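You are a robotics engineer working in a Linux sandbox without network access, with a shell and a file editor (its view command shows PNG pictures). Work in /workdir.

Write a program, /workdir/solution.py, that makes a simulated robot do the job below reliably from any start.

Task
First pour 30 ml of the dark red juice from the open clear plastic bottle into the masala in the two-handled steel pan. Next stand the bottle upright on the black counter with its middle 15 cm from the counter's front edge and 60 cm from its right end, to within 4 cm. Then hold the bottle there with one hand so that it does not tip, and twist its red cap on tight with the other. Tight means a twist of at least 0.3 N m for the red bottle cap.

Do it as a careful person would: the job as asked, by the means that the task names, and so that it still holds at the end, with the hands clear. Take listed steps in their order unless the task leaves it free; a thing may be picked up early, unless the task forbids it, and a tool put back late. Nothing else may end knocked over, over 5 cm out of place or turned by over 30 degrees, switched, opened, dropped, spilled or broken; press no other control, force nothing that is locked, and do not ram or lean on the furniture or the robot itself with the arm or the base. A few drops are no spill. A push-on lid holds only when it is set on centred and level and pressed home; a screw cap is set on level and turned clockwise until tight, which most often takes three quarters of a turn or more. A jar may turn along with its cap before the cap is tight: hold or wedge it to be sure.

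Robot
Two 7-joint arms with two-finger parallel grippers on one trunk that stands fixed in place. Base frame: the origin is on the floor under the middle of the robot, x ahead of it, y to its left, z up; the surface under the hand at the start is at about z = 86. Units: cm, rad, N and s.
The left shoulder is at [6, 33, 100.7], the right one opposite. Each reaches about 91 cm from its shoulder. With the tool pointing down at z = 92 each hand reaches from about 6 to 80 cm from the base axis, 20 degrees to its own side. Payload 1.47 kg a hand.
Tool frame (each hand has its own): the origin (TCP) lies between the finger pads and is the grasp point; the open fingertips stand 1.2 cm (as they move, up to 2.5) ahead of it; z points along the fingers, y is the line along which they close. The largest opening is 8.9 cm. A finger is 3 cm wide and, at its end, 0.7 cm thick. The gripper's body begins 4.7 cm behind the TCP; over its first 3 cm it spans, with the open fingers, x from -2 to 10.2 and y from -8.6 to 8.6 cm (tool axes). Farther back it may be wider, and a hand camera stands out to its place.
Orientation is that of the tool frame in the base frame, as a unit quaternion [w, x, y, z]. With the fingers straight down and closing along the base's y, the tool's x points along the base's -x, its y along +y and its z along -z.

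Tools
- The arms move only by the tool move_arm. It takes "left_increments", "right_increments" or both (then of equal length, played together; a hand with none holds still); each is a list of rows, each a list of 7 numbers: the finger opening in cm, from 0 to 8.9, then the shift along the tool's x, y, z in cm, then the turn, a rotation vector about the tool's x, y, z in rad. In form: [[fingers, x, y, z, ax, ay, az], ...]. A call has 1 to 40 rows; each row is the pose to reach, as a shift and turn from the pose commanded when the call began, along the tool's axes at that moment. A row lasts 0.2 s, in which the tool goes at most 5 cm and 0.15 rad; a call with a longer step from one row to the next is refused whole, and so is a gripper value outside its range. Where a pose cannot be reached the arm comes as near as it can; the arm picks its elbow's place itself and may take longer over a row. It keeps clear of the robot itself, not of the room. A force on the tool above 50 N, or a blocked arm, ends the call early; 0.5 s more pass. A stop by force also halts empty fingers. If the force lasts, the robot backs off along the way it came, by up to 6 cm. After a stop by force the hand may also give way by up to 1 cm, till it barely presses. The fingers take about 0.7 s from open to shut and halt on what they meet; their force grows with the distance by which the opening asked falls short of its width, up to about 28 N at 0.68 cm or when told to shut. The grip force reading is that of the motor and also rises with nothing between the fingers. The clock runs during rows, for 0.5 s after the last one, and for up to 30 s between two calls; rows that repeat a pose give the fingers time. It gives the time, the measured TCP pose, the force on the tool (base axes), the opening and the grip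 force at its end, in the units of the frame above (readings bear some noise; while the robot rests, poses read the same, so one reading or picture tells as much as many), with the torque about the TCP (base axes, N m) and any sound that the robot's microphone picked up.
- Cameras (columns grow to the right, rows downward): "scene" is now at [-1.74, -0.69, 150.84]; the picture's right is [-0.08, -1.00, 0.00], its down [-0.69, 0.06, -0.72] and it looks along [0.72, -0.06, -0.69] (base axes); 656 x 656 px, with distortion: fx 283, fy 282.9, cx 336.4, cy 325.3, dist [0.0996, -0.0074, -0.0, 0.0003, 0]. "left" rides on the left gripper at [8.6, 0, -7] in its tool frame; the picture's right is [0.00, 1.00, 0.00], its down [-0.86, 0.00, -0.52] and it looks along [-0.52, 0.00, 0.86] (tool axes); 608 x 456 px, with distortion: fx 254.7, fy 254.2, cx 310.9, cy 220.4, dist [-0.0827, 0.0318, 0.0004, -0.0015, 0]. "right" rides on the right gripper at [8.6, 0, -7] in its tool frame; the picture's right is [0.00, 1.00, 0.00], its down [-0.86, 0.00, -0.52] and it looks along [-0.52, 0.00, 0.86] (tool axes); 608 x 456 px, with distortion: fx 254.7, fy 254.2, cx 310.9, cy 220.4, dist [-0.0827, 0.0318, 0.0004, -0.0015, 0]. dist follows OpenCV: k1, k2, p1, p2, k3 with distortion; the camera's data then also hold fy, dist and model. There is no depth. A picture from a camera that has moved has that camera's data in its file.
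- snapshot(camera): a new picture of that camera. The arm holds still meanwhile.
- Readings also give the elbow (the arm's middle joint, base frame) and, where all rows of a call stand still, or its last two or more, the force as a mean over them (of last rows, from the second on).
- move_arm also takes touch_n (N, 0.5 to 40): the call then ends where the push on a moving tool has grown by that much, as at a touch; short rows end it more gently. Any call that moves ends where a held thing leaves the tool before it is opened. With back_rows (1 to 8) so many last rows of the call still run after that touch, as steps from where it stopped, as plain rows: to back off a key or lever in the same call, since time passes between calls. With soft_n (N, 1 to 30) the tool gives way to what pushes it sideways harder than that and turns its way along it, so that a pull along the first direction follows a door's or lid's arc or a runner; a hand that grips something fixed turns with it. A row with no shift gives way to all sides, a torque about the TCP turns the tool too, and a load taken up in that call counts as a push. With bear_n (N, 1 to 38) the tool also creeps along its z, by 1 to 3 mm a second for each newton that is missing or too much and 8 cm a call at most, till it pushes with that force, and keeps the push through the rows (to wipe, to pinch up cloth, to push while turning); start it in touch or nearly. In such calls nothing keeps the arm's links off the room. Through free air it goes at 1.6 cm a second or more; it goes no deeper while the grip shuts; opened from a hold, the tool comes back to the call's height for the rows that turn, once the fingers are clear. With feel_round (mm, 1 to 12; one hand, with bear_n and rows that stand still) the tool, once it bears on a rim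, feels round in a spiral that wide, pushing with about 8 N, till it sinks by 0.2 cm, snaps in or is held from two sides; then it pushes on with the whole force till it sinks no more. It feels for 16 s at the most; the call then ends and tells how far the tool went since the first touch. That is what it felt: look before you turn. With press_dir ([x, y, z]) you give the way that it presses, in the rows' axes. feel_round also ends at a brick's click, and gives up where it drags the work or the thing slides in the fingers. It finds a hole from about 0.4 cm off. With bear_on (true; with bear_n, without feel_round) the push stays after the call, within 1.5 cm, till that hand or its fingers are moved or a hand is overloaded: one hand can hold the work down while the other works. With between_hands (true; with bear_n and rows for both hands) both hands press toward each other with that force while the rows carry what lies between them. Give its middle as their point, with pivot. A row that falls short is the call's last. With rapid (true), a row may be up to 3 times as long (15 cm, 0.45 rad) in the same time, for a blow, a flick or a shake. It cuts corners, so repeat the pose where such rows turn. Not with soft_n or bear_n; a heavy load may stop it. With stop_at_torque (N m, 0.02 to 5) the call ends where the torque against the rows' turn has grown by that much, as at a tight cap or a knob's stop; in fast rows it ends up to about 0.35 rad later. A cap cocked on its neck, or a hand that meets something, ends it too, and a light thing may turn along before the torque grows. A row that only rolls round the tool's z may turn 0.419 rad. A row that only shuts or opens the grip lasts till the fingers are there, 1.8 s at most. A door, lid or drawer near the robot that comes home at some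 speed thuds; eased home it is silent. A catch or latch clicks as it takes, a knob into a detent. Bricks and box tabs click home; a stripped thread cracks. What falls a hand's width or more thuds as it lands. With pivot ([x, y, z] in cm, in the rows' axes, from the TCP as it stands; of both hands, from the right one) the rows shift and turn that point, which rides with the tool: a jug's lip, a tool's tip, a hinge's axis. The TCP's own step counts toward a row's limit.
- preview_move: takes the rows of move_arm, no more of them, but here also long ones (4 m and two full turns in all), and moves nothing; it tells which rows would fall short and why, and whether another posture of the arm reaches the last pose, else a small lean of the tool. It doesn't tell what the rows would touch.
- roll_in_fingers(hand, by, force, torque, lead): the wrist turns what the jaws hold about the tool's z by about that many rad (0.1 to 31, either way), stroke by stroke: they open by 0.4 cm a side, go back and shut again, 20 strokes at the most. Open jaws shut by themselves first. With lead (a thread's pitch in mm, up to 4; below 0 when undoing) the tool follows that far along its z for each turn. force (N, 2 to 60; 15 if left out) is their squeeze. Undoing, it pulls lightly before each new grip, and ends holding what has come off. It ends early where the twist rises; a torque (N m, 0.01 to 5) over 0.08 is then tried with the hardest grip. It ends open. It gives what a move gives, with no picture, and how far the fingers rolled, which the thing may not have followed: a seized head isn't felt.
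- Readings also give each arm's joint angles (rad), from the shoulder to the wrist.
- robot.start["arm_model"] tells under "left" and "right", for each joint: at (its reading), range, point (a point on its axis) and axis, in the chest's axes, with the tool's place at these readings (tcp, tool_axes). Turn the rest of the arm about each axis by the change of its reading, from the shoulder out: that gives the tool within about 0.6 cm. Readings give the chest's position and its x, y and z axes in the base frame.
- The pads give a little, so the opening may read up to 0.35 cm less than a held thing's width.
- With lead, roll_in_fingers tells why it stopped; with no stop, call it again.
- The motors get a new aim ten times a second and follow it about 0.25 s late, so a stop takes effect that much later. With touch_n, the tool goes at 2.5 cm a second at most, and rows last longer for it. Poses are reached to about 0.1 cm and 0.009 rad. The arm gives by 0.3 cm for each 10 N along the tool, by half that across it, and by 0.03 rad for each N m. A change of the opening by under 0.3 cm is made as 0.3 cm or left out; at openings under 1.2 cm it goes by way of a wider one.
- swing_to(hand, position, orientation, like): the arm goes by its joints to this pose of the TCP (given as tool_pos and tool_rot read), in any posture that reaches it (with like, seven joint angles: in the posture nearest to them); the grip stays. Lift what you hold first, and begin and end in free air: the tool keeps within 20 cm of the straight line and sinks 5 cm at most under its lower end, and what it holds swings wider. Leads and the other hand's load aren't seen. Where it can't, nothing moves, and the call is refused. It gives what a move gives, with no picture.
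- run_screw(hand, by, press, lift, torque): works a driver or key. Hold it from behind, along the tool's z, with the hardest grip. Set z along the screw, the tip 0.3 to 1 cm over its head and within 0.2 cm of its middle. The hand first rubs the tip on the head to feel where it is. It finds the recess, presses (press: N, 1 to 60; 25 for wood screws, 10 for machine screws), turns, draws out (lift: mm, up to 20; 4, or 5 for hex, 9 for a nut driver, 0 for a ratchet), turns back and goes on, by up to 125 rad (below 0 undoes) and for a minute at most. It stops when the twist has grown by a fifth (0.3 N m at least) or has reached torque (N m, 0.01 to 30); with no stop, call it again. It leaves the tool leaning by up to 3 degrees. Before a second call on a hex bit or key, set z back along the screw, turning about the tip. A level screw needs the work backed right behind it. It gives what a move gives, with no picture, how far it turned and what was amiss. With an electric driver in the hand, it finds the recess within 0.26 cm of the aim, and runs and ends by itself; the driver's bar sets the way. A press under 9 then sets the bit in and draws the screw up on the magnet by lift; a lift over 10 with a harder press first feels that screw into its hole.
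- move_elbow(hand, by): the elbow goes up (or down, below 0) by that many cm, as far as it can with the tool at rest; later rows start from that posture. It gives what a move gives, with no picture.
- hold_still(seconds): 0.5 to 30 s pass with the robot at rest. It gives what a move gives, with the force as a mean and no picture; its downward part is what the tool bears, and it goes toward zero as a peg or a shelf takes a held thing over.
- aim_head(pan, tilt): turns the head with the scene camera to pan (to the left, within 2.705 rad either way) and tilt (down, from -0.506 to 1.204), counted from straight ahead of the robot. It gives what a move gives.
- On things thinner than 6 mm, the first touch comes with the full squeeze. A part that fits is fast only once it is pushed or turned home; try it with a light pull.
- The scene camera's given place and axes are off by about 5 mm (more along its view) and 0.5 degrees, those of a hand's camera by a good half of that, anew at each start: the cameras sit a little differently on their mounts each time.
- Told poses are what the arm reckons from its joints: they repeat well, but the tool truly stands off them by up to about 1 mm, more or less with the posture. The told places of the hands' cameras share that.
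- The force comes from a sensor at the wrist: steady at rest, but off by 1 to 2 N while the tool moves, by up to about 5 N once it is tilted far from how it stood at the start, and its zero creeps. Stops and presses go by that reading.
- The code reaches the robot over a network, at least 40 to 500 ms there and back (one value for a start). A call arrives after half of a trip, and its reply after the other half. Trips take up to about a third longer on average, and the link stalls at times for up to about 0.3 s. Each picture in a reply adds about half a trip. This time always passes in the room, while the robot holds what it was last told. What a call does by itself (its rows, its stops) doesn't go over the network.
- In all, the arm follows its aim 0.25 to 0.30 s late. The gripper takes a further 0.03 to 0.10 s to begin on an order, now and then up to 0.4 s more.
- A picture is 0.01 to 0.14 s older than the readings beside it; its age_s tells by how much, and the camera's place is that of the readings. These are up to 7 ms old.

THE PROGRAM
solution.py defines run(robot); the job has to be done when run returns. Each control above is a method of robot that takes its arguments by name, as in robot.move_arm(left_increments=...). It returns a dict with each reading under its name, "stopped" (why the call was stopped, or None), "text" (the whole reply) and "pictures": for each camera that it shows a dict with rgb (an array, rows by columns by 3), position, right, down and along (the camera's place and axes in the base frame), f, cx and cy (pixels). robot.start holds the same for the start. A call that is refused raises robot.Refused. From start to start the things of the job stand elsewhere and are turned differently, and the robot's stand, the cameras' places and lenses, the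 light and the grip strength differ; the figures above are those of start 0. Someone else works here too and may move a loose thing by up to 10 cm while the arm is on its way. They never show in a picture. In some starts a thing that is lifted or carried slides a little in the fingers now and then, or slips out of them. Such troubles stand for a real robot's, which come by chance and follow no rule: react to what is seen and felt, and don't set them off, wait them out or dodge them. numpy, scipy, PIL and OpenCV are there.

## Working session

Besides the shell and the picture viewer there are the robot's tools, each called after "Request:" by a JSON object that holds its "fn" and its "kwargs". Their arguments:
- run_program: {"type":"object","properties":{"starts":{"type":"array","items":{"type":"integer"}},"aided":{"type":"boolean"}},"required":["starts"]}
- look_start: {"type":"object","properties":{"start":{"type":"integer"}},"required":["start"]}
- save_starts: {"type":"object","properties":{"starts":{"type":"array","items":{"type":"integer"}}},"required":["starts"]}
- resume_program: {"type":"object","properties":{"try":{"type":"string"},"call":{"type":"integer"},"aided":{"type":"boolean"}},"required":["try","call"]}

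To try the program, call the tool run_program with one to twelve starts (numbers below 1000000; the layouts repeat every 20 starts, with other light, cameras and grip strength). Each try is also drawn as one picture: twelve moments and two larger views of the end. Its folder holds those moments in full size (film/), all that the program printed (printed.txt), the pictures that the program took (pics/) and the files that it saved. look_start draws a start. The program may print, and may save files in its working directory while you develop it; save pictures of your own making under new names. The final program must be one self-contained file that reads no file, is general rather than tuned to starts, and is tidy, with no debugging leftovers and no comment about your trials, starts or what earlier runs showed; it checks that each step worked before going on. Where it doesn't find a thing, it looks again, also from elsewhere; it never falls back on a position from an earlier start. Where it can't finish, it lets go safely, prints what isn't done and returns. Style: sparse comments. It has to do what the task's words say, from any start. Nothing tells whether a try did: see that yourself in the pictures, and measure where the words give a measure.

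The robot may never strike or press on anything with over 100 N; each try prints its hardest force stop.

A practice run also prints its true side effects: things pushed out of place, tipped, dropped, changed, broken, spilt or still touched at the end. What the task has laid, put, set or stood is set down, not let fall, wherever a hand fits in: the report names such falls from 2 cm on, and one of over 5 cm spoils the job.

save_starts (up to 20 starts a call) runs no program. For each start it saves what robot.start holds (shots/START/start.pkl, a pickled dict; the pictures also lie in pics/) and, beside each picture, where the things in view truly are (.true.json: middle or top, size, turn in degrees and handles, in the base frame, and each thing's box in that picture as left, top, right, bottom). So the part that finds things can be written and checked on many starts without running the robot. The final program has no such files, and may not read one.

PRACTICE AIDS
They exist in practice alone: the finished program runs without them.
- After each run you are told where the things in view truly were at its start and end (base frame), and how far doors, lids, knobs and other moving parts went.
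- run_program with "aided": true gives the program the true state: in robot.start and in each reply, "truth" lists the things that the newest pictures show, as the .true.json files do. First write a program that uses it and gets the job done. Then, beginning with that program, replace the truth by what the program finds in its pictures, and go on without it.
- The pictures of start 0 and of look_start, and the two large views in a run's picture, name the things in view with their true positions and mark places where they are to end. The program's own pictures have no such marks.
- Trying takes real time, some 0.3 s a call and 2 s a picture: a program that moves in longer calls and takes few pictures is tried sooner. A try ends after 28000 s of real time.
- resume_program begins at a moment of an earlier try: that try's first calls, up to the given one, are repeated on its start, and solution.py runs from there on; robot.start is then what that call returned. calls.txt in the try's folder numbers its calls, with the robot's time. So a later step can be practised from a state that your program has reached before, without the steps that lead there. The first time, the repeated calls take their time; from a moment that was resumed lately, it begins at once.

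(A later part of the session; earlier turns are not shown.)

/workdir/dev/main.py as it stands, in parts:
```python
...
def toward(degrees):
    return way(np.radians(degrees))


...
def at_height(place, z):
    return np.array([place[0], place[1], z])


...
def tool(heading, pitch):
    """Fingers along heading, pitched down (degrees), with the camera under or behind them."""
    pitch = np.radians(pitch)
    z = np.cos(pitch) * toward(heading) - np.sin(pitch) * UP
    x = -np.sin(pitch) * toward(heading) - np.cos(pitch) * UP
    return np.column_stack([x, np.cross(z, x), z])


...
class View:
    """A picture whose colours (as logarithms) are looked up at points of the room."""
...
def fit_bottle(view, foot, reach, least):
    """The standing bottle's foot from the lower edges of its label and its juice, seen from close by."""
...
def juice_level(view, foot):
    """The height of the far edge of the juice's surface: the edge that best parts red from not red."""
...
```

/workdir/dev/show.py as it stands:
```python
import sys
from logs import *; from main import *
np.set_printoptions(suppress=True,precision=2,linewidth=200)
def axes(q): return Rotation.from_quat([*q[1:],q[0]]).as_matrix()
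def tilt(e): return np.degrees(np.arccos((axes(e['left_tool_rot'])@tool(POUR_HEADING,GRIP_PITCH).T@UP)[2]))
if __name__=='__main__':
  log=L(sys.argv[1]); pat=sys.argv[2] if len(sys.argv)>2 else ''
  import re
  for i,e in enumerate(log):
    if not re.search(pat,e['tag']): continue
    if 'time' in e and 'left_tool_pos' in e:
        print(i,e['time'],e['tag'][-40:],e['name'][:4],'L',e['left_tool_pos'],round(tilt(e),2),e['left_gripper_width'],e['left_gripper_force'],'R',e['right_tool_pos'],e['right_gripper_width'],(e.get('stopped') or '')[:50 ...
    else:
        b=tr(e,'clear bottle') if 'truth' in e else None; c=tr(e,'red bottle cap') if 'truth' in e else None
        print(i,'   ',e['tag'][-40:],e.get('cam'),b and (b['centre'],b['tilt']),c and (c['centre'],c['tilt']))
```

Request:
{"fn": "run_program", "kwargs": {"starts": [40009,41010,42011,43012,44013,45014,46015,47016,48017,49019]}}

```text
start 40009: the program ran to its end; ended at 190 s after 106 calls; force stops 0; side effects: none; picture: runs/030_start40009/film.png
truly, at the start (base frame, cm): clear bottle middle [54.3, 9.8, 94.1], turned -106.0 degrees; kadai pan middle [77.4, 21.0, 90.8], turned -90.0 degrees; granite counter top [48.0, 20.0, 86.0], turned -90.0 degrees; red bottle cap middle [48.0, -17.0, 86.9], turned -90.0 degrees; cumin cup middle [66.3, 0.0, 88.5], turned -90.0 degrees; garam masala cup middle [68.5, -5.8, 88.5], turned -90.0 degrees
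truly, at the end (base frame, cm): clear bottle middle [48.0, -3.9, 94.1], turned -115.0 degrees; kadai pan middle [77.4, 21.0, 90.8], turned -90.0 degrees; granite counter top [48.0, 20.0, 86.0], turned -90.0 degrees; red bottle cap middle [48.0, -3.9, 101.8], turned -45.0 degrees; cumin cup middle [66.3, 0.0, 88.5], turned -90.0 degrees; mustard cup middle [70.2, 4.9, 88.5], turned -90.0 degrees; garam masala cup middle [68.5, -5.8, 88.5], turned -90.0 degrees; chilli cup middle [72.4, -0.9, 88.5], turned -90.0 degrees; round spice box middle [72.4, -0.9, 89.0], turned -90.0 degrees; coriander cup middle [76.3, 3.9, 88.5], turned -90.0 degrees; black pepper cup middle [74.6, -6.8, 88.4], turned -90.0 degrees; spice spoon middle [78.7, -3.1, 90.7], turned -110.0 degrees; spice box lid middle [67.6, -25.1, 87.4], turned -90.0 degrees; cucumber middle [66.6, -43.7, 87.7], turned -83.0 degrees; turmeric cup middle [78.5, -1.9, 88.5], turned -90.0 degrees
31.6 ml poured.

start 41010: the program ran to its end; ended at 200 s after 107 calls; force stops 0; side effects: none; picture: runs/030_start41010/film.png
truly, at the start (base frame, cm): clear bottle middle [33.8, -2.5, 94.1], turned 60.0 degrees; kadai pan middle [72.4, 16.0, 90.8], turned -90.0 degrees; granite counter top [43.0, 15.0, 86.0], turned -90.0 degrees; red bottle cap middle [43.0, -22.0, 86.9], turned -90.0 degrees; garam masala cup middle [63.5, -10.8, 88.5], turned -90.0 degrees; cumin cup middle [61.3, -5.0, 88.5], turned -90.0 degrees; spice box lid middle [62.6, -30.1, 87.4], turned -90.0 degrees
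truly, at the end (base frame, cm): clear bottle middle [44.1, -7.6, 94.1], turned 95.0 degrees; kadai pan middle [72.4, 16.0, 90.8], turned -90.0 degrees; granite counter top [43.0, 15.0, 86.0], turned -90.0 degrees; red bottle cap middle [44.1, -7.6, 101.8], turned -46.0 degrees; cumin cup middle [61.3, -5.0, 88.5], turned -90.0 degrees; mustard cup middle [65.2, -0.1, 88.5], turned -90.0 degrees; garam masala cup middle [63.5, -10.8, 88.5], turned -90.0 degrees; chilli cup middle [67.4, -5.9, 88.5], turned -90.0 degrees; round spice box middle [67.4, -5.9, 89.0], turned -90.0 degrees; spice box lid middle [62.6, -30.1, 87.4], turned -90.0 degrees; coriander cup middle [71.3, -1.1, 88.5], turned -90.0 degrees; black pepper cup middle [69.6, -11.7, 88.4], turned -90.0 degrees; cucumber middle [61.6, -48.7, 87.7], turned -83.0 degrees; spice spoon middle [73.7, -8.1, 90.7], turned -110.0 degrees; turmeric cup middle [73.5, -6.9, 88.5], turned -90.0 degrees
33.7 ml poured.

start 42011: the program ran to its end; ended at 186 s after 108 calls; force stops 0; side effects: none; picture: runs/030_start42011/film.png
truly, at the start (base frame, cm): clear bottle middle [43.3, 7.2, 94.1], turned -7.0 degrees; kadai pan middle [72.4, 21.0, 90.8], turned -90.0 degrees; granite counter top [43.0, 20.0, 86.0], turned -90.0 degrees; red bottle cap middle [43.0, -17.0, 86.9], turned -90.0 degrees; cumin cup middle [61.3, 0.1, 88.5], turned -90.0 degrees; garam masala cup middle [63.5, -5.8, 88.5], turned -90.0 degrees; spice box lid middle [62.6, -25.1, 87.4], turned -90.0 degrees; chilli cup middle [67.4, -0.9, 88.5], turned -90.0 degrees; mustard cup middle [65.2, 4.9, 88.5], turned -90.0 degrees; round spice box middle [67.4, -0.9, 89.0], turned -90.0 degrees; black pepper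 cup middle [69.6, -6.7, 88.4], turned -90.0 degrees
truly, at the end (base frame, cm): clear bottle middle [43.8, -2.6, 94.1], turned 4.0 degrees; kadai pan middle [72.4, 21.0, 90.8], turned -90.0 degrees; granite counter top [43.0, 20.0, 86.0], turned -90.0 degrees; red bottle cap middle [43.8, -2.6, 101.8], turned -44.0 degrees; cumin cup middle [61.3, 0.1, 88.5], turned -90.0 degrees; mustard cup middle [65.2, 4.9, 88.5], turned -90.0 degrees; garam masala cup middle [63.5, -5.8, 88.5], turned -90.0 degrees; chilli cup middle [67.4, -0.9, 88.5], turned -90.0 degrees; round spice box middle [67.4, -0.9, 89.0], turned -90.0 degrees; spice box lid middle [62.6, -25.1, 87.4], turned -90.0 degrees; cucumber middle [61.6, -43.7, 87.7], turned -83.0 degrees; coriander cup middle [71.3, 3.9, 88.5], turned -90.0 degrees; black pepper cup middle [69.6, -6.7, 88.4], turned -90.0 degrees; spice spoon middle [73.7, -3.1, 90.7], turned -110.0 degrees; turmeric cup middle [73.5, -1.9, 88.5], turned -90.0 degrees
28.9 ml poured.

start 43012: the program ran to its end; ended at 186 s after 108 calls; force stops 0; side effects: none; picture: runs/030_start43012/film.png
truly, at the start (base frame, cm): clear bottle middle [38.3, 14.6, 94.1], turned -149.0 degrees; kadai pan middle [77.4, 21.0, 90.8], turned -90.0 degrees; granite counter top [48.0, 20.0, 86.0], turned -90.0 degrees; red bottle cap middle [48.0, -17.0, 86.9], turned -90.0 degrees
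truly, at the end (base frame, cm): clear bottle middle [49.1, -2.1, 94.1], turned -146.0 degrees; kadai pan middle [77.4, 21.0, 90.8], turned -90.0 degrees; granite counter top [48.0, 20.0, 86.0], turned -90.0 degrees; red bottle cap middle [49.1, -2.1, 101.8], turned -39.0 degrees; cumin cup middle [66.3, 0.1, 88.5], turned -90.0 degrees; mustard cup middle [70.2, 4.9, 88.5], turned -90.0 degrees; garam masala cup middle [68.5, -5.8, 88.5], turned -90.0 degrees; chilli cup middle [72.4, -0.9, 88.5], turned -90.0 degrees; round spice box middle [72.4, -0.9, 89.0], turned -90.0 degrees; coriander cup middle [76.3, 3.9, 88.5], turned -90.0 degrees; black pepper cup middle [74.6, -6.7, 88.4], turned -90.0 degrees; spice spoon middle [78.7, -3.1, 90.7], turned -110.0 degrees; spice box lid middle [67.6, -25.1, 87.4], turned -90.0 degrees; cucumber middle [66.6, -43.7, 87.7], turned -83.0 degrees; turmeric cup middle [78.5, -1.9, 88.5], turned -90.0 degrees
30.0 ml poured.

start 44013: the program ran to its end; ended at 189 s after 108 calls; force stops 0; side effects: none; picture: runs/030_start44013/film.png
truly, at the start (base frame, cm): clear bottle middle [38.2, 14.9, 94.1], turned -177.0 degrees; kadai pan middle [72.4, 26.0, 90.8], turned -90.0 degrees; granite counter top [43.0, 25.0, 86.0], turned -90.0 degrees; red bottle cap middle [43.0, -12.0, 86.9], turned -90.0 degrees
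truly, at the end (base frame, cm): clear bottle middle [43.9, 2.6, 94.1], turned -162.0 degrees; kadai pan middle [72.4, 26.0, 90.8], turned -90.0 degrees; granite counter top [43.0, 25.0, 86.0], turned -90.0 degrees; red bottle cap middle [43.9, 2.6, 101.8], turned -47.0 degrees; cumin cup middle [61.3, 5.0, 88.5], turned -90.0 degrees; mustard cup middle [65.2, 9.9, 88.5], turned -90.0 degrees; garam masala cup middle [63.5, -0.8, 88.5], turned -90.0 degrees; chilli cup middle [67.4, 4.1, 88.5], turned -90.0 degrees; round spice box middle [67.4, 4.1, 89.0], turned -90.0 degrees; cucumber middle [61.6, -38.7, 87.7], turned -83.0 degrees; coriander cup middle [71.3, 8.9, 88.5], turned -90.0 degrees; spice box lid middle [62.6, -20.1, 87.4], turned -90.0 degrees; black pepper cup middle [69.6, -1.8, 88.4], turned -90.0 degrees; spice spoon middle [73.7, 1.9, 90.7], turned -110.0 degrees; turmeric cup middle [73.5, 3.1, 88.5], turned -90.0 degrees
27.7 ml poured.

start 45014: the program ran to its end; ended at 190 s after 108 calls; force stops 0; side effects: none; picture: runs/030_start45014/film.png
truly, at the start (base frame, cm): clear bottle middle [32.8, 3.3, 94.1], turned 12.0 degrees; kadai pan middle [67.4, 16.0, 90.8], turned -90.0 degrees; granite counter top [38.0, 15.0, 86.0], turned -90.0 degrees; red bottle cap middle [38.0, -22.0, 86.9], turned -90.0 degrees; cumin cup middle [56.3, -5.0, 88.5], turned -90.0 degrees; garam masala cup middle [58.5, -10.8, 88.5], turned -90.0 degrees; spice box lid middle [57.6, -30.1, 87.4], turned -90.0 degrees; chilli cup middle [62.4, -5.9, 88.5], turned -90.0 degrees; mustard cup middle [60.2, -0.1, 88.5], turned -90.0 degrees; round spice box middle [62.4, -5.9, 89.0], turned -90.0 degrees; black pepper cup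 middle [64.6, -11.7, 88.4], turned -90.0 degrees; spice spoon middle [68.7, -8.1, 90.7], turned -110.0 degrees
truly, at the end (base frame, cm): clear bottle middle [37.5, -6.9, 94.1], turned 35.0 degrees; kadai pan middle [67.4, 16.0, 90.8], turned -90.0 degrees; granite counter top [38.0, 15.0, 86.0], turned -90.0 degrees; red bottle cap middle [37.5, -6.9, 101.8], turned -45.0 degrees; cumin cup middle [56.3, -5.0, 88.5], turned -90.0 degrees; mustard cup middle [60.2, -0.1, 88.5], turned -90.0 degrees; spice box lid middle [57.6, -30.1, 87.4], turned -90.0 degrees; garam masala cup middle [58.5, -10.8, 88.5], turned -90.0 degrees; chilli cup middle [62.4, -5.9, 88.5], turned -90.0 degrees; round spice box middle [62.4, -5.9, 89.0], turned -90.0 degrees; cucumber middle [56.6, -48.7, 87.7], turned -83.0 degrees; coriander cup middle [66.3, -1.1, 88.5], turned -90.0 degrees; black pepper cup middle [64.6, -11.7, 88.4], turned -90.0 degrees; spice spoon middle [68.7, -8.1, 90.7], turned -110.0 degrees; yellow bottle cap middle [82.3, -27.0, 105.7], turned -15.0 degrees; turmeric cup middle [68.5, -6.9, 88.5], turned -90.0 degrees
32.7 ml poured.

start 46015: the program ran to its end; ended at 175 s after 105 calls; force stops 0; side effects: none; picture: runs/030_start46015/film.png
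truly, at the start (base frame, cm): clear bottle middle [49.4, 6.4, 94.1], turned -32.0 degrees; kadai pan middle [72.4, 16.0, 90.8], turned -90.0 degrees; granite counter top [43.0, 15.0, 86.0], turned -90.0 degrees; red bottle cap middle [43.0, -22.0, 86.9], turned -90.0 degrees; cumin cup middle [61.3, -5.0, 88.5], turned -90.0 degrees; garam masala cup middle [63.5, -10.8, 88.5], turned -90.0 degrees; mustard cup middle [65.2, -0.1, 88.5], turned -90.0 degrees; chilli cup middle [67.4, -5.9, 88.5], turned -90.0 degrees; round spice box middle [67.4, -5.9, 89.0], turned -90.0 degrees; black pepper cup middle [69.6, -11.7, 88.4], turned -90.0 degrees; spice box lid middle [62.6, -30.1, 87.4], turned -90.0 degrees; spice spoon middle [73.7, -8.1, 90.7], turned -110.0 degrees
truly, at the end (base frame, cm): clear bottle middle [44.5, -8.1, 94.1], turned -36.0 degrees; kadai pan middle [72.4, 16.0, 90.8], turned -90.0 degrees; granite counter top [43.0, 15.0, 86.0], turned -90.0 degrees; red bottle cap middle [44.5, -8.1, 101.8], turned -59.0 degrees; cumin cup middle [61.3, -5.0, 88.5], turned -90.0 degrees; mustard cup middle [65.2, -0.1, 88.5], turned -90.0 degrees; garam masala cup middle [63.5, -10.8, 88.5], turned -90.0 degrees; chilli cup middle [67.4, -5.9, 88.5], turned -90.0 degrees; round spice box middle [67.4, -5.9, 89.0], turned -90.0 degrees; spice box lid middle [62.6, -30.1, 87.4], turned -90.0 degrees; coriander cup middle [71.3, -1.1, 88.5], turned -90.0 degrees; black pepper cup middle [69.6, -11.7, 88.4], turned -90.0 degrees; spice spoon middle [73.7, -8.1, 90.7], turned -110.0 degrees; cucumber middle [61.6, -48.7, 87.7], turned -83.0 degrees; turmeric cup middle [73.5, -6.9, 88.5], turned -90.0 degrees
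30.2 ml poured.

start 47016: the program ran to its end; ended at 199 s after 106 calls; force stops 0; side effects: none; picture: runs/030_start47016/film.png
truly, at the start (base frame, cm): clear bottle middle [32.2, 9.0, 94.1], turned -174.0 degrees; kadai pan middle [72.4, 16.0, 90.8], turned -90.0 degrees; granite counter top [43.0, 15.0, 86.0], turned -90.0 degrees; red bottle cap middle [43.0, -22.0, 86.9], turned -90.0 degrees; cumin cup middle [61.3, -4.9, 88.5], turned -90.0 degrees; garam masala cup middle [63.5, -10.8, 88.5], turned -90.0 degrees; mustard cup middle [65.2, -0.1, 88.5], turned -90.0 degrees; chilli cup middle [67.4, -5.9, 88.5], turned -90.0 degrees; round spice box middle [67.4, -5.9, 89.0], turned -90.0 degrees; black pepper cup middle [69.6, -11.7, 88.4], turned -90.0 degrees; spice box lid middle [62.6, -30.1, 87.4], turned -90.0 degrees
truly, at the end (base frame, cm): clear bottle middle [43.6, -9.0, 94.1], turned -146.0 degrees; kadai pan middle [72.4, 16.0, 90.8], turned -90.0 degrees; granite counter top [43.0, 15.0, 86.0], turned -90.0 degrees; red bottle cap middle [43.6, -9.0, 101.8], turned -45.0 degrees; cumin cup middle [61.3, -4.9, 88.5], turned -90.0 degrees; mustard cup middle [65.2, -0.1, 88.5], turned -90.0 degrees; garam masala cup middle [63.5, -10.8, 88.5], turned -90.0 degrees; chilli cup middle [67.4, -5.9, 88.5], turned -90.0 degrees; round spice box middle [67.4, -5.9, 89.0], turned -90.0 degrees; spice box lid middle [62.6, -30.1, 87.4], turned -90.0 degrees; coriander cup middle [71.3, -1.1, 88.5], turned -90.0 degrees; black pepper cup middle [69.6, -11.7, 88.4], turned -90.0 degrees; cucumber middle [61.6, -48.7, 87.7], turned -83.0 degrees; spice spoon middle [73.7, -8.1, 90.7], turned -110.0 degrees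; turmeric cup middle [73.5, -6.9, 88.5], turned -90.0 degrees
28.5 ml poured.

start 48017: the program ran to its end; ended at 190 s after 107 calls; force stops 0; side effects: none; picture: runs/030_start48017/film.png
truly, at the start (base frame, cm): clear bottle middle [32.7, -5.7, 94.1], turned 9.0 degrees; kadai pan middle [72.4, 21.0, 90.8], turned -90.0 degrees; granite counter top [43.0, 20.0, 86.0], turned -90.0 degrees; red bottle cap middle [43.0, -17.0, 86.9], turned -90.0 degrees; cumin cup middle [61.3, 0.1, 88.5], turned -90.0 degrees; mustard cup middle [65.2, 4.9, 88.5], turned -90.0 degrees
truly, at the end (base frame, cm): clear bottle middle [43.5, -2.9, 94.1], turned 35.0 degrees; kadai pan middle [72.4, 21.0, 90.8], turned -90.0 degrees; granite counter top [43.0, 20.0, 86.0], turned -90.0 degrees; red bottle cap middle [43.5, -2.9, 101.8], turned -45.0 degrees; cumin cup middle [61.3, 0.1, 88.5], turned -90.0 degrees; mustard cup middle [65.2, 4.9, 88.5], turned -90.0 degrees; garam masala cup middle [63.5, -5.8, 88.5], turned -90.0 degrees; chilli cup middle [67.4, -0.9, 88.5], turned -90.0 degrees; round spice box middle [67.4, -0.9, 89.0], turned -90.0 degrees; spice box lid middle [62.6, -25.1, 87.4], turned -90.0 degrees; cucumber middle [61.6, -43.7, 87.7], turned -83.0 degrees; coriander cup middle [71.3, 3.9, 88.5], turned -90.0 degrees; black pepper cup middle [69.6, -6.7, 88.4], turned -90.0 degrees; spice spoon middle [73.7, -3.1, 90.7], turned -110.0 degrees; turmeric cup middle [73.5, -1.9, 88.5], turned -90.0 degrees
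29.8 ml poured.

start 49019: the program ran to its end; ended at 190 s after 110 calls; force stops 0; side effects: none; picture: runs/030_start49019/film.png
truly, at the start (base frame, cm): clear bottle middle [35.7, -6.0, 94.1], turned 41.0 degrees; kadai pan middle [72.4, 21.0, 90.8], turned -90.0 degrees; granite counter top [43.0, 20.0, 86.0], turned -90.0 degrees; red bottle cap middle [43.0, -17.0, 86.9], turned -90.0 degrees; cumin cup middle [61.3, 0.0, 88.5], turned -90.0 degrees; mustard cup middle [65.2, 4.9, 88.5], turned -90.0 degrees; garam masala cup middle [63.5, -5.8, 88.5], turned -90.0 degrees
truly, at the end (base frame, cm): clear bottle middle [43.7, -1.7, 94.1], turned 65.0 degrees; kadai pan middle [72.4, 21.0, 90.8], turned -90.0 degrees; granite counter top [43.0, 20.0, 86.0], turned -90.0 degrees; red bottle cap middle [43.7, -1.7, 101.8], turned -45.0 degrees; cumin cup middle [61.3, 0.0, 88.5], turned -90.0 degrees; mustard cup middle [65.2, 4.9, 88.5], turned -90.0 degrees; garam masala cup middle [63.5, -5.8, 88.5], turned -90.0 degrees; chilli cup middle [67.4, -0.9, 88.5], turned -90.0 degrees; round spice box middle [67.4, -0.9, 89.0], turned -90.0 degrees; spice box lid middle [62.6, -25.1, 87.4], turned -90.0 degrees; cucumber middle [61.6, -43.7, 87.7], turned -83.0 degrees; coriander cup middle [71.3, 3.9, 88.5], turned -90.0 degrees; black pepper cup middle [69.6, -6.7, 88.4], turned -90.0 degrees; spice spoon middle [73.7, -3.1, 90.7], turned -110.0 degrees; turmeric cup middle [73.5, -1.9, 88.5], turned -90.0 degrees
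28.9 ml poured.
```

```bash
cd /workdir; cat runs/030_start46015/calls.txt | cut -c1-220 | tail -30; echo; cat runs/030_start41010/calls.txt | cut -c1-200 | sed -n 1,60p; ls runs/030_start41010/pics; ls dev
```

```text
76 108.3 s move_arm
77 109.0 s move_arm
78 110.4 s move_arm
79 113.4 s move_arm
80 114.7 s move_arm
81 116.3 s hold_still
82 117.0 s move_arm
83 117.1 s snapshot
84 118.1 s move_arm
85 119.4 s move_arm
86 121.4 s move_arm
87 121.4 s snapshot
88 124.7 s move_arm
89 124.7 s snapshot
90 124.8 s snapshot
91 125.8 s move_arm
92 126.5 s move_arm
93 129.0 s move_arm
94 129.1 s snapshot
95 130.3 s move_arm
96 131.0 s move_arm
97 159.0 s roll_in_fingers
98 159.1 s snapshot
99 160.3 s move_arm
100 164.8 s move_arm
101 169.1 s move_arm
102 170.4 s move_arm
103 172.0 s hold_still
104 173.3 s move_arm
105 174.9 s move_arm

1 2.2 s move_arm
2 7.0 s swing_to
3 8.4 s aim_head
4 8.6 s snapshot
5 9.0 s snapshot
6 9.4 s snapshot
7 10.7 s move_arm
8 11.6 s move_arm
9 13.2 s move_arm
10 14.3 s move_arm
11 14.5 s snapshot
12 16.3 s move_arm
13 16.5 s snapshot
14 17.8 s move_arm
15 18.0 s snapshot
16 19.9 s move_arm
17 20.1 s snapshot
18 21.4 s move_arm
19 23.5 s move_arm
20 24.6 s move_arm
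21 25.8 s move_arm
22 27.3 s move_arm
23 30.4 s move_arm
24 31.8 s move_arm
25 33.4 s hold_still
26 34.4 s move_arm
27 36.6 s hold_still
28 36.8 s snapshot
29 39.2 s hold_still
30 39.4 s snapshot
31 39.9 s snapshot
32 41.2 s move_arm
33 43.1 s move_arm
34 44.2 s move_arm
35 45.5 s move_arm
36 48.5 s move_arm
37 48.7 s snapshot
38 52.7 s move_arm
39 54.9 s hold_still
40 59.5 s move_arm
41 60.4 s move_arm
42 69.1 s hold_still
43 71.5 s move_arm
44 75.8 s move_arm
45 78.6 s move_arm
46 81.6 s move_arm
47 83.0 s move_arm
48 84.6 s hold_still
49 85.6 s move_arm
50 87.8 s hold_still
51 88.0 s snapshot
52 90.5 s hold_still
53 90.7 s snapshot
54 92.3 s move_arm
55 92.5 s snapshot
56 94.4 s move_arm
57 96.3 s swing_to
58 97.7 s move_arm
59 97.9 s snapshot
60 100.2 s move_arm
000_left.json
000_left.png
000_right.json
000_right.png
000_scene.json
000_scene.png
005_right.json
005_right.png
006_scene.json
006_scene.png
007_scene.json
007_scene.png
012_left.json
012_left.png
015_left.json
015_left.png
017_left.json
017_left.png
020_left.json
020_left.png
033_left.json
033_left.png
036_left.json
036_left.png
037_left.json
037_left.png
045_scene.json
045_scene.png
065_left.json
065_left.png
067_left.json
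067_left.png
069_scene.json
069_scene.png
074_right.json
074_right.png
076_right.json
076_right.png
085_right.json
085_right.png
091_left.json
091_left.png
103_left.json
103_left.png
107_right.json
107_right.png
110_right.json
110_right.png
112_right.json
112_right.png
113_right.json
113_right.png
118_right.json
118_right.png
123_right.json
123_right.png
c1.py
c2.py
c3.py
c4.py
cam.py
e1.py
e10.py
e11.py
e2.py
e3.py
e4.py
e5.py
e6.py
e7.py
e8.py
e9.py
ev.py
f1.py
f2.py
f3.py
foot.py
g1.py
g10.py
g2.py
g3.py
g4.py
g5.py
g6.py
g7.py
g8.py
g9.py
j1.py
j2.py
j3.py
k2.py
k3.py
kin.py
lev1.py
lev2.py
lev3.py
lev4.py
lev5.py
lib0.py
logs.py
main.py
main_v2.py
main_v3.py
main_v4.py
mont.py
p1.py
p2.py
p3.py
p4.py
p5.py
p6.py
plan1.py
see.py
show.py
t_all.py
t_counter.py
t_drop.py
t_find.py
t_move.py
t_neck.py
t_undo.py
vis.py
```

View /workdir/runs/030_start46015/film.png

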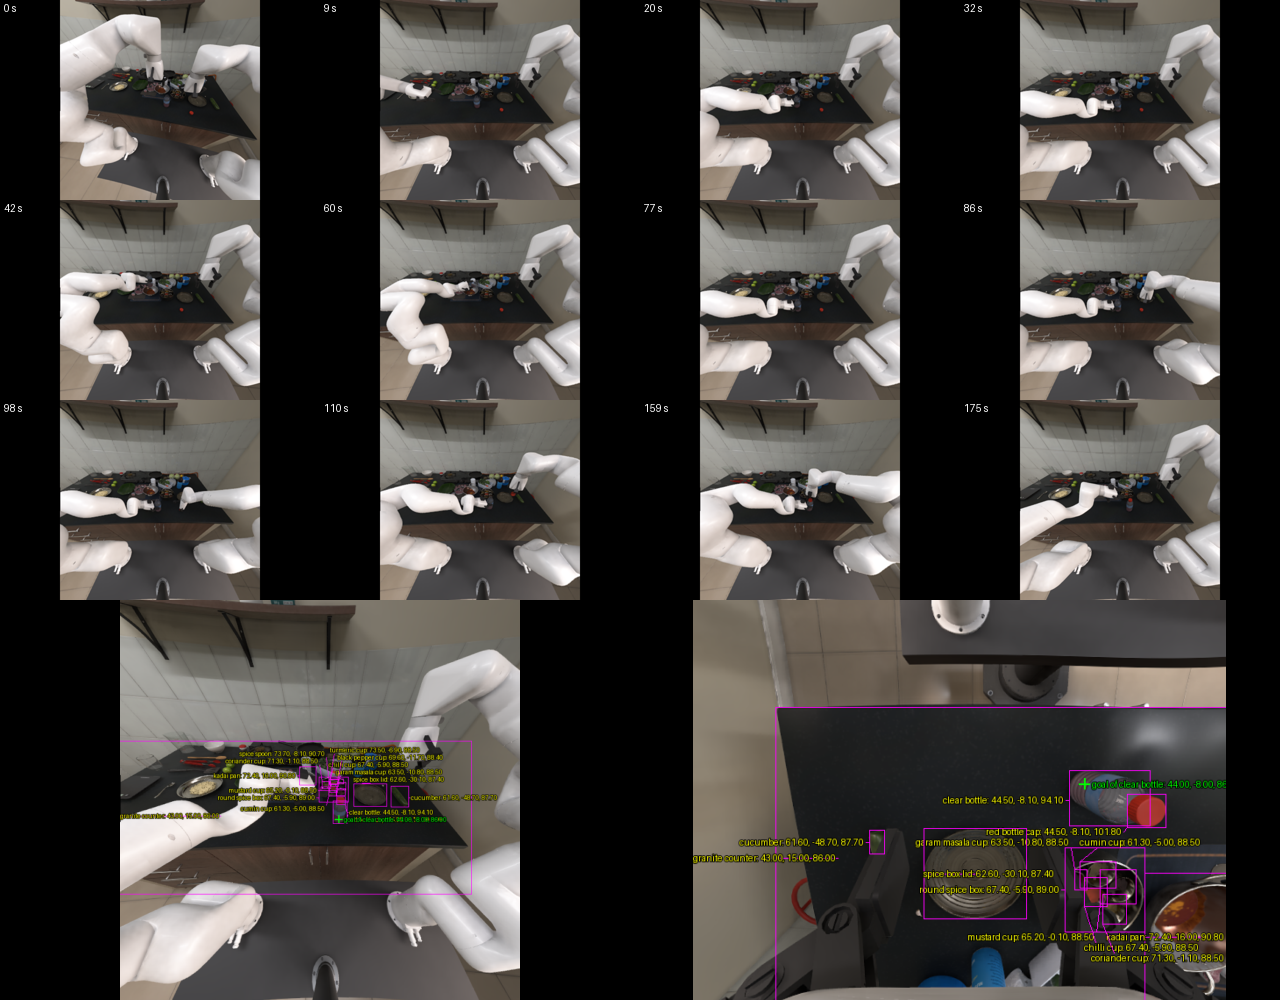

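```bash
cd /workdir/dev; cat foot.py; echo ------; cat logs.py; echo -----; for f in p4.py p5.py p6.py; do echo "## $f"; cat $f | head -70; done; cat ../runs/030_start41010/pics/033_left.json
```

```text
_run = run
def run(robot):
    import pickle, traceback, inspect
    LOG = []
    class Spy:
        Refused = robot.Refused; start = robot.start
        def __getattr__(self, name):
            def call(**kw):
                out = getattr(robot, name)(**kw)
                where = '/'.join([f.function for f in inspect.stack(0)[1:9] if f.function not in ('call', 'play', 'look', 'run', 'retry', '<lambda>', '<module>', '<listcomp>')][:3][::-1])
                e = {k: v for k, v in out.items() if k not in ('pictures', 'text', 'arm_model')}
                e.update(name=name, tag=where, kw={k: v for k, v in kw.items() if 'increments' not in k})
                if name == 'snapshot': e.update(cam=kw['camera'], pic=out['pictures'][kw['camera']])
                if name == 'roll_in_fingers' or 'feel_round' in kw or out.get('stopped'): e['text'] = out['text']
                LOG.append(e)
                return out
            return call
    try:
        _run(Spy())
    finally:
        pickle.dump(LOG, open('log.pkl', 'wb'))
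------
import pickle, glob, numpy as np
from PIL import Image
def L(run): return pickle.load(open(f'/workdir/runs/{run}/log.pkl','rb'))
def pics(log,tag,cam=None): return [e for e in log if e['tag']==tag and 'pic' in e and (cam is None or e['cam']==cam)]
def tr(e,name):
    for t in e['truth']:
        if t['name']==name: return t
def gam(a,g=0.6): return (255*(a/255.)**g).astype(np.uint8)
def sheet(ims,cols,path='/tmp/a.png'):
    h=max(i.shape[0] for i in ims); w=max(i.shape[1] for i in ims)
    W=np.zeros((h*((len(ims)+cols-1)//cols),w*cols,3),np.uint8)
    for k,i in enumerate(ims): W[(k//cols)*h:(k//cols)*h+i.shape[0],(k%cols)*w:(k%cols)*w+i.shape[1]]=i
    Image.fromarray(W).save(path)
R6=[f'006_start{i}' for i in (1,4,6,9,13,16)]
import cv2
COL=[(255,80,80),(80,255,80),(90,140,255),(255,255,80),(255,80,255),(80,255,255),(255,255,255),(255,160,60)]
def plot(curves,w=480,h=170,step=0.5,pts=False):
    im=np.zeros((h,w,3),np.uint8)
    X=np.concatenate([c[0] for c in curves]); Y=np.concatenate([c[1] for c in curves])
    x0,x1,y0,y1=np.nanmin(X),np.nanmax(X),np.nanmin(Y),np.nanmax(Y)
    for t in np.arange(np.ceil(x0/step)*step,x1,step):
        u=int((t-x0)/(x1-x0)*(w-1)); cv2.line(im,(u,0),(u,h),(50,50,50)); cv2.putText(im,f'{t:g}',(u,h-3),0,0.35,(200,200,200))
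    cv2.putText(im,f'{y0:.1f}..{y1:.1f}',(2,10),0,0.35,(200,200,200))
    for k,(x,y) in enumerate(curves):
        P=np.stack([(np.array(x)-x0)/(x1-x0)*(w-1),(h-12)-(np.nan_to_num(np.array(y),nan=y0)-y0)/(y1-y0)*(h-16)],-1)
        if pts:
            for q in P: cv2.circle(im,tuple(q.astype(int)),3,COL[k%8],-1)
        else: cv2.polylines(im,[(P*16).astype(np.int32)],False,COL[k%8],1,cv2.LINE_AA,4)
    return im
R7=[f'007_start{i}' for i in (2,5,7,10,18)]
-----
## p4.py
from show import *
log=L('014_start1111'); P=[e for e in log if e['tag'].endswith('tilted')]
ims=[cv2.resize(gam(P[k]['pic']['rgb'],0.6)[130:420,300:420],None,fx=2,fy=2,interpolation=cv2.INTER_CUBIC) for k in (0,1,5,9,13,17,21,22,23,24,25,29)]
sheet(ims,6)
## p5.py
from show import *
from g2 import proj
log=L('014_start1111'); P=[]
for i,e in enumerate(log):
    if 'left_tool_pos' in e: last=e
    if e['tag'].endswith('tilted'): P.append((e,last))
lv=[1.125,1.065,1.07,1.035,.97,.93,.93,.89,.84,.855,.83,.815,.7,.705,.72]
def edge(im,y0,y1,x0,x1):
    s=im[y0:y1,x0:x1].mean(0); d=np.abs(gaussian_filter1d(s,1.0,order=1)); d[:2]=d[-2:]=0; k=np.argmax(d); a,b,c=d[k-1:k+2]
    return x0+k+0.5*(a-c)/(a-2*b+c)
ims=[]
for k,(e,last) in enumerate(P):
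    im=e['pic']['rgb'].astype(float).mean(2)
    if k%2: ims.append(cv2.resize(gam(e['pic']['rgb'],0.7)[30:430,210:410],None,fx=1.4,fy=1.4))
sheet(ims,5)
## p6.py
import sys,glob,os
from show import *
for p in sorted(sum([glob.glob(f'/workdir/runs/{a}*') for a in sys.argv[1:]],[])):
    run=os.path.basename(p); log=L(run)
    print(run,[e['left_tool_pos'][2] for e in log if 'stand_bottle' in e['tag'] and 'touch_n' in e['kw']], [e['left_gripper_width'] for e in log if e['tag'].endswith('grip/release') and 'bottle' in e['tag']])
{"position": [40.01, 15.62, 89.82], "right": [0.939, 0.3438, 0.0068], "down": [-0.0426, 0.0969, 0.9944], "along": [0.3412, -0.9341, 0.1056], "f": 254.7, "cx": 310.9, "cy": 220.4, "fy": 254.2, "dist": [-0.0827, 0.0318, 0.0004, -0.0015, 0], "model": "radial", "age_s": 0.038}
```

```bash
cd /workdir/dev; cat > q1.py <<'E'
import sys, glob, json, os, pickle, numpy as np
from PIL import Image
from multiprocessing import Pool
import main as M
def load(p):
    d=json.load(open(p)); d['rgb']=np.array(Image.open(p[:-5]+'.png').convert('RGB')); return d
def one(run):
    out=[]
    for p in sorted(glob.glob(run+'/pics/*_left.json')):
        d=json.load(open(p))
        pos=np.array(d['position']); al=np.array(d['along'])
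        if abs(pos[2]-89.8)>0.5 or abs(np.degrees(np.arctan2(al[1],al[0]))+70)>1.5: continue
        v=M.View(load(p))
        R=M.tool(-70,25); tcp=pos-R@np.array([8.6,0,-7])
        exp=M.at_height(tcp+1.1*M.toward(-70),86)
        foot=M.fit_bottle(v,exp,2.1,0.7)
        if foot is None: continue
        out.append((os.path.basename(p)[:3],M.juice_level(v,foot),foot-exp))
    return run,out
if __name__=='__main__':
    runs=sorted(sum([glob.glob(f'/workdir/runs/{a}*') for a in sys.argv[1:]],[]))
    res=Pool(4).map(one,runs)
    pickle.dump(res,open('/tmp/q1.pkl','wb'))
    for run,out in res:
        print(os.path.basename(run),open(run+'/printed.txt').read().split()[::3][:3],' | '.join(f'{n} {l if l is None else round(l,2)} {np.round(f,2)}' for n,l,f in out))
E
nproc; python q1.py 029 030
```

```text
2
029_start30018 ['27.7'] 033 1.45 [-0.06  0.38  0.1 ] | 035 1.45 [-0.03  0.38  0.1 ] | 036 1.45 [-0.04  0.38  0.1 ] | 064 0.73 [-0.3   0.79  0.11] | 066 0.73 [-0.29  0.78  0.12] | 090 0.74 [-0.29  0.81  0.11] | 102 0.67 [-0.16  0.46  0.12]
029_start31004 ['31.2'] 034 1.52 [-0.31 -0.02 -0.3 ] | 036 1.51 [-0.32 -0.02 -0.3 ] | 037 1.52 [-0.32 -0.02 -0.3 ] | 064 0.7 [-0.41  0.67 -0.28] | 066 0.71 [-0.41  0.68 -0.28] | 090 0.7 [-0.4   0.68 -0.28] | 102 0.72 [-0.29  0.09 -0.29]
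029_start32000 ['31.4'] 033 1.57 [0.11 0.24 0.13] | 035 1.57 [0.1  0.23 0.13] | 036 1.58 [0.1  0.23 0.13] | 064 0.76 [-0.13  0.34  0.13] | 066 0.76 [-0.13  0.34  0.13] | 090 0.76 [-0.13  0.34  0.13] | 102 0.74 [-0.19  0.79  0.12]
029_start33001 ['27.9'] 033 1.76 [-0.44  0.38  0.22] | 035 1.76 [-0.44  0.38  0.22] | 036 1.77 [-0.43  0.39  0.22] | 063 1.03 [-0.36  0.46  0.25] | 065 1.04 [-0.36  0.46  0.25] | 089 1.04 [-0.37  0.46  0.25] | 101 1.04 [-0.45  0.29  0.24]
029_start34002 ['26.9', '31.4'] 033 1.47 [0.01 0.25 0.37] | 035 1.46 [0.03 0.26 0.37] | 036 1.46 [0.03 0.26 0.37] | 062 0.77 [-0.25  0.52  0.36] | 064 0.76 [-0.25  0.52  0.36] | 065 0.77 [-0.25  0.52  0.37] | 090 0.65 [-0.16  0.32  0.37] | 093 0.65 [-0.16  0.32  0.37] | 116 0.65 [-0.17  0.32  0.37] | 127 0.66 [-0.05  0.46  0.38]
029_start35003 ['30.2'] 033 1.69 [ 0.    0.42 -0.15] | 035 1.68 [ 0.    0.43 -0.15] | 036 1.67 [ 0.    0.42 -0.15] | 064 0.9 [-0.06  0.56 -0.15] | 066 0.9 [-0.07  0.56 -0.15] | 090 0.89 [-0.07  0.56 -0.15] | 102 0.9 [-0.04  0.37 -0.19]
029_start36005 ['28.7'] 033 1.48 [-0.08  0.65 -0.01] | 035 1.49 [-0.08  0.65 -0.01] | 036 1.48 [-0.07  0.64 -0.  ] | 063 0.72 [-0.21  0.95  0.03] | 065 0.75 [-0.17  1.02  0.02] | 090 0.72 [-0.21  0.95  0.03] | 102 0.66 [0.04 0.39 0.05]
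029_start37006 ['29.1'] 034 1.42 [-0.03  0.36  0.04] | 036 1.44 [-0.01  0.37  0.05] | 037 1.41 [-0.03  0.36  0.05] | 064 0.68 [ 0.18 -0.14  0.03] | 067 0.67 [ 0.18 -0.13  0.03] | 091 0.68 [ 0.18 -0.13  0.03] | 103 0.68 [-0.03  0.5   0.04]
029_start38007 ['30.8'] 033 1.65 [-0.06  0.31 -0.14] | 035 1.67 [-0.06  0.3  -0.14] | 036 1.68 [-0.06  0.31 -0.14] | 062 0.85 [-0.1   0.46 -0.15] | 064 0.87 [-0.09  0.46 -0.15] | 088 0.85 [-0.1   0.48 -0.14] | 100 0.85 [-0.12  0.69 -0.13]
029_start39008 ['28.7'] 033 1.55 [-0.31  0.13  0.13] | 035 1.55 [-0.31  0.12  0.13] | 036 1.55 [-0.32  0.13  0.13] | 062 0.81 [-0.32  0.31  0.11] | 064 0.8 [-0.32  0.31  0.11] | 088 0.8 [-0.32  0.33  0.12] | 100 0.82 [-0.39  0.36  0.14]
030_start40009 ['31.6'] 033 1.67 [-0.27  0.14  0.33] | 035 1.68 [-0.26  0.14  0.33] | 036 1.7 [-0.26  0.14  0.33] | 062 0.85 [-0.33  0.42  0.37] | 064 0.86 [-0.34  0.42  0.37] | 088 0.86 [-0.33  0.43  0.37] | 100 0.86 [-0.42  0.27  0.35]
030_start41010 ['33.7'] 033 1.64 [ 0.33  0.54 -0.27] | 036 1.66 [ 0.33  0.54 -0.27] | 037 1.64 [ 0.34  0.54 -0.27] | 065 0.77 [ 0.35  0.63 -0.3 ] | 067 0.78 [ 0.35  0.63 -0.3 ] | 091 0.78 [ 0.33  0.63 -0.3 ] | 103 0.77 [ 0.3   0.33 -0.28]
030_start42011 ['28.9'] 033 1.56 [0.05 0.48 0.1 ] | 035 1.56 [0.05 0.49 0.1 ] | 036 1.57 [0.05 0.49 0.1 ] | 062 0.81 [0.07 0.47 0.07] | 064 0.81 [0.07 0.47 0.07] | 088 0.82 [0.07 0.38 0.06] | 100 0.82 [0.19 0.44 0.07]
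030_start43012 ['30.0'] 033 1.59 [-0.08  0.37 -0.13] | 035 1.58 [-0.08  0.37 -0.13] | 036 1.6 [-0.08  0.37 -0.13] | 063 0.8 [-0.23  1.41 -0.15] | 065 0.81 [-0.21  1.4  -0.15] | 089 0.78 [-0.14  1.28 -0.11] | 101 0.79 [ 0.07  0.48 -0.13]
030_start44013 ['27.7'] 033 1.41 [-0.07  0.24  0.03] | 035 1.41 [-0.09  0.23  0.03] | 036 1.4 [-0.08  0.23  0.03] | 062 0.69 [0.07 0.54 0.01] | 064 0.69 [0.09 0.55 0.02] | 088 0.69 [0.08 0.55 0.02] | 100 0.69 [-0.04  0.55  0.03]
030_start45014 ['32.7'] 033 1.51 [-0.16  0.23  0.45] | 036 1.51 [-0.16  0.23  0.45] | 037 1.51 [-0.16  0.23  0.45] | 063 0.66 [-0.18  0.45  0.46] | 065 0.65 [-0.18  0.44  0.46] | 089 0.66 [-0.19  0.41  0.46] | 101 0.65 [-0.34  0.38  0.46]
030_start46015 ['30.2'] 033 1.69 [0.12 0.48 0.04] | 035 1.68 [0.12 0.48 0.04] | 036 1.69 [0.11 0.48 0.03] | 062 0.9 [0.02 0.47 0.05] | 064 0.9 [0.03 0.48 0.05] | 088 0.9 [0.06 0.51 0.06] | 100 0.89 [0.12 0.4  0.05]
030_start47016 ['28.5'] 033 1.58 [-0.23  0.28  0.14] | 036 1.57 [-0.24  0.27  0.14] | 037 1.58 [-0.23  0.28  0.14] | 065 0.84 [-0.4   0.47  0.11] | 068 0.83 [-0.41  0.47  0.11] | 092 0.84 [-0.38  0.5   0.11] | 104 0.83 [-0.39  0.39  0.13]
030_start48017 ['29.8'] 033 1.56 [-0.23  0.07  0.15] | 036 1.54 [-0.24  0.07  0.15] | 037 1.53 [-0.24  0.07  0.15] | 063 0.77 [-0.22  0.36  0.14] | 065 0.78 [-0.22  0.36  0.14] | 089 0.77 [-0.22  0.38  0.13] | 101 0.79 [-0.19  0.41  0.15]
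030_start49019 ['28.9'] 034 1.51 [-0.2   0.45 -0.16] | 036 1.5 [-0.2   0.44 -0.16] | 037 1.5 [-0.2   0.44 -0.16] | 064 0.75 [ 0.11 -0.91 -0.16] | 066 0.75 [ 0.1  -0.91 -0.16] | 090 0.74 [ 0.13 -0.9  -0.15] | 103 0.75 [-0.41  0.78 -0.16]
```

```bash
cd /workdir/dev; cat > q2.py <<'E'
import sys, glob, os, pickle, numpy as np
from scipy.spatial.transform import Rotation
import main as M
from multiprocessing import Pool
def axes(e):
    w,x,y,z=e['left_tool_rot']; return Rotation.from_quat([x,y,z,w]).as_matrix()
up=M.tool(-45,25).T@M.UP
def one(p):
    log=pickle.load(open(p,'rb')); out=[]; last=None; lv=[]; rows=[]
    for e in log:
        if 'left_tool_pos' in e: last=e
        if e['name']=='snapshot' and 'gauge' in e['tag'] and 'bottle' not in e['tag'] and e['cam']=='left':
            v=M.View(e['pic']); exp=M.at_height(np.array(last['left_tool_pos'])+1.1*M.toward(-70),86)
            f=M.fit_bottle(v,exp,2.1,0.7)
            l=None if f is None else M.juice_level(v,f)
            if l is not None: out.append(('L',l))
        if 'pour_at' in e['tag'] and 'left_tool_rot' in e and 'bring' not in e['tag']:
            out.append(('T',np.degrees(np.arccos(min((axes(e)@up)[2],1))),e['name'],e['left_gripper_width'],e['left_gripper_force']))
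    return p,out
if __name__=='__main__':
    ps=sorted(sum([glob.glob(f'/workdir/runs/{a}*/log.pkl') for a in sys.argv[1:]],[]))
    res=Pool(2).map(one,ps); pickle.dump(res,open('/tmp/q2.pkl','wb'))
    for p,out in res:
        print(p.split('/')[-2],' '.join(f'{o[1]:.2f}' if o[0]=='L' else f'[{o[1]:.2f}]' for o in out))
E
ls -d ../runs/*/log.pkl | cut -d/ -f3 | cut -c1-3 | uniq -c; python q2.py 02
```

```text
      6 006
      5 007
      3 008
      6 011
     12 012
      1 013
      1 014
      1 015
      1 016
     12 017
      3 018
      6 022
      6 023
      3 024
      4 025
      1 026
      4 027
      3 028
022_start1818 1.59 1.60 [87.21] [87.16] [99.88] [101.24] [101.24] [87.15] [0.12] 0.88 0.87 [87.53] [87.37] [99.93] [101.63] [101.63] [87.62] [0.30] 0.76 0.76
022_start2222 1.74 1.73 [85.84] [85.78] [98.46] [99.97] [99.97] [85.72] [0.18] 0.94 0.94
022_start2518 1.76 1.75 [85.82] [85.71] [98.12] [99.61] [99.61] [86.04] [0.15] 1.06 1.05 [85.80] [85.88] [98.85] [100.02] [100.02] [85.92] [0.16] 1.04 1.04 [86.32] [86.21] [98.98] [100.57] [100.57] [86.31] [0.24] 0.88 0.88
022_start2601 1.43 1.41 [88.92] [88.79] [101.24] [102.93] [102.93] [88.79] [0.17] 0.67 0.67
022_start2607 1.36 1.36 [89.53] [89.37] [102.03] [103.43] [103.43] [89.79] [0.41] 0.60 0.60
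022_start2612 1.47 1.48 [88.16] [88.12] [100.82] [102.16] [102.16] [88.23] [0.35] 0.72 0.71
023_start1 
023_start2 
023_start3 
023_start4 
023_start5 
023_start6 
024_start10 
024_start7 
024_start8 
025_start10 
025_start13 
025_start16 
025_start7 
026_start7 
027_start14 1.44 1.44 [88.41] [88.27] [101.25] [102.52] [102.52] [88.70] [0.07] 0.64 0.65
027_start17 1.73 1.73 [86.16] [86.00] [98.69] [99.63] [99.63] [86.13] [0.22] 0.99 0.99
027_start18 1.77 1.78 [85.39] [85.53] [98.33] [99.33] [99.33] [85.79] [0.13] 1.06 1.09 1.06 1.07 [85.78] [86.15] [97.99] [99.98] [99.98] [86.31] [0.12] 1.00 1.01
027_start9 1.60 1.59 [87.33] [87.30] [99.41] [101.17] [101.17] [87.43] [0.21] 0.82 0.82
028_start14 1.44 1.44 [88.17] [88.17] [101.17] [102.76] [102.76] [88.88] [0.15] 0.69 0.70
028_start19 1.62 1.63 [86.90] [86.85] [99.54] [101.01] [101.01] [86.69] [0.18] 0.85 0.86
028_start9 1.58 1.58 [86.97] [86.79] [100.06] [101.17] [101.17] [87.49] [0.32] 0.81 0.80
```

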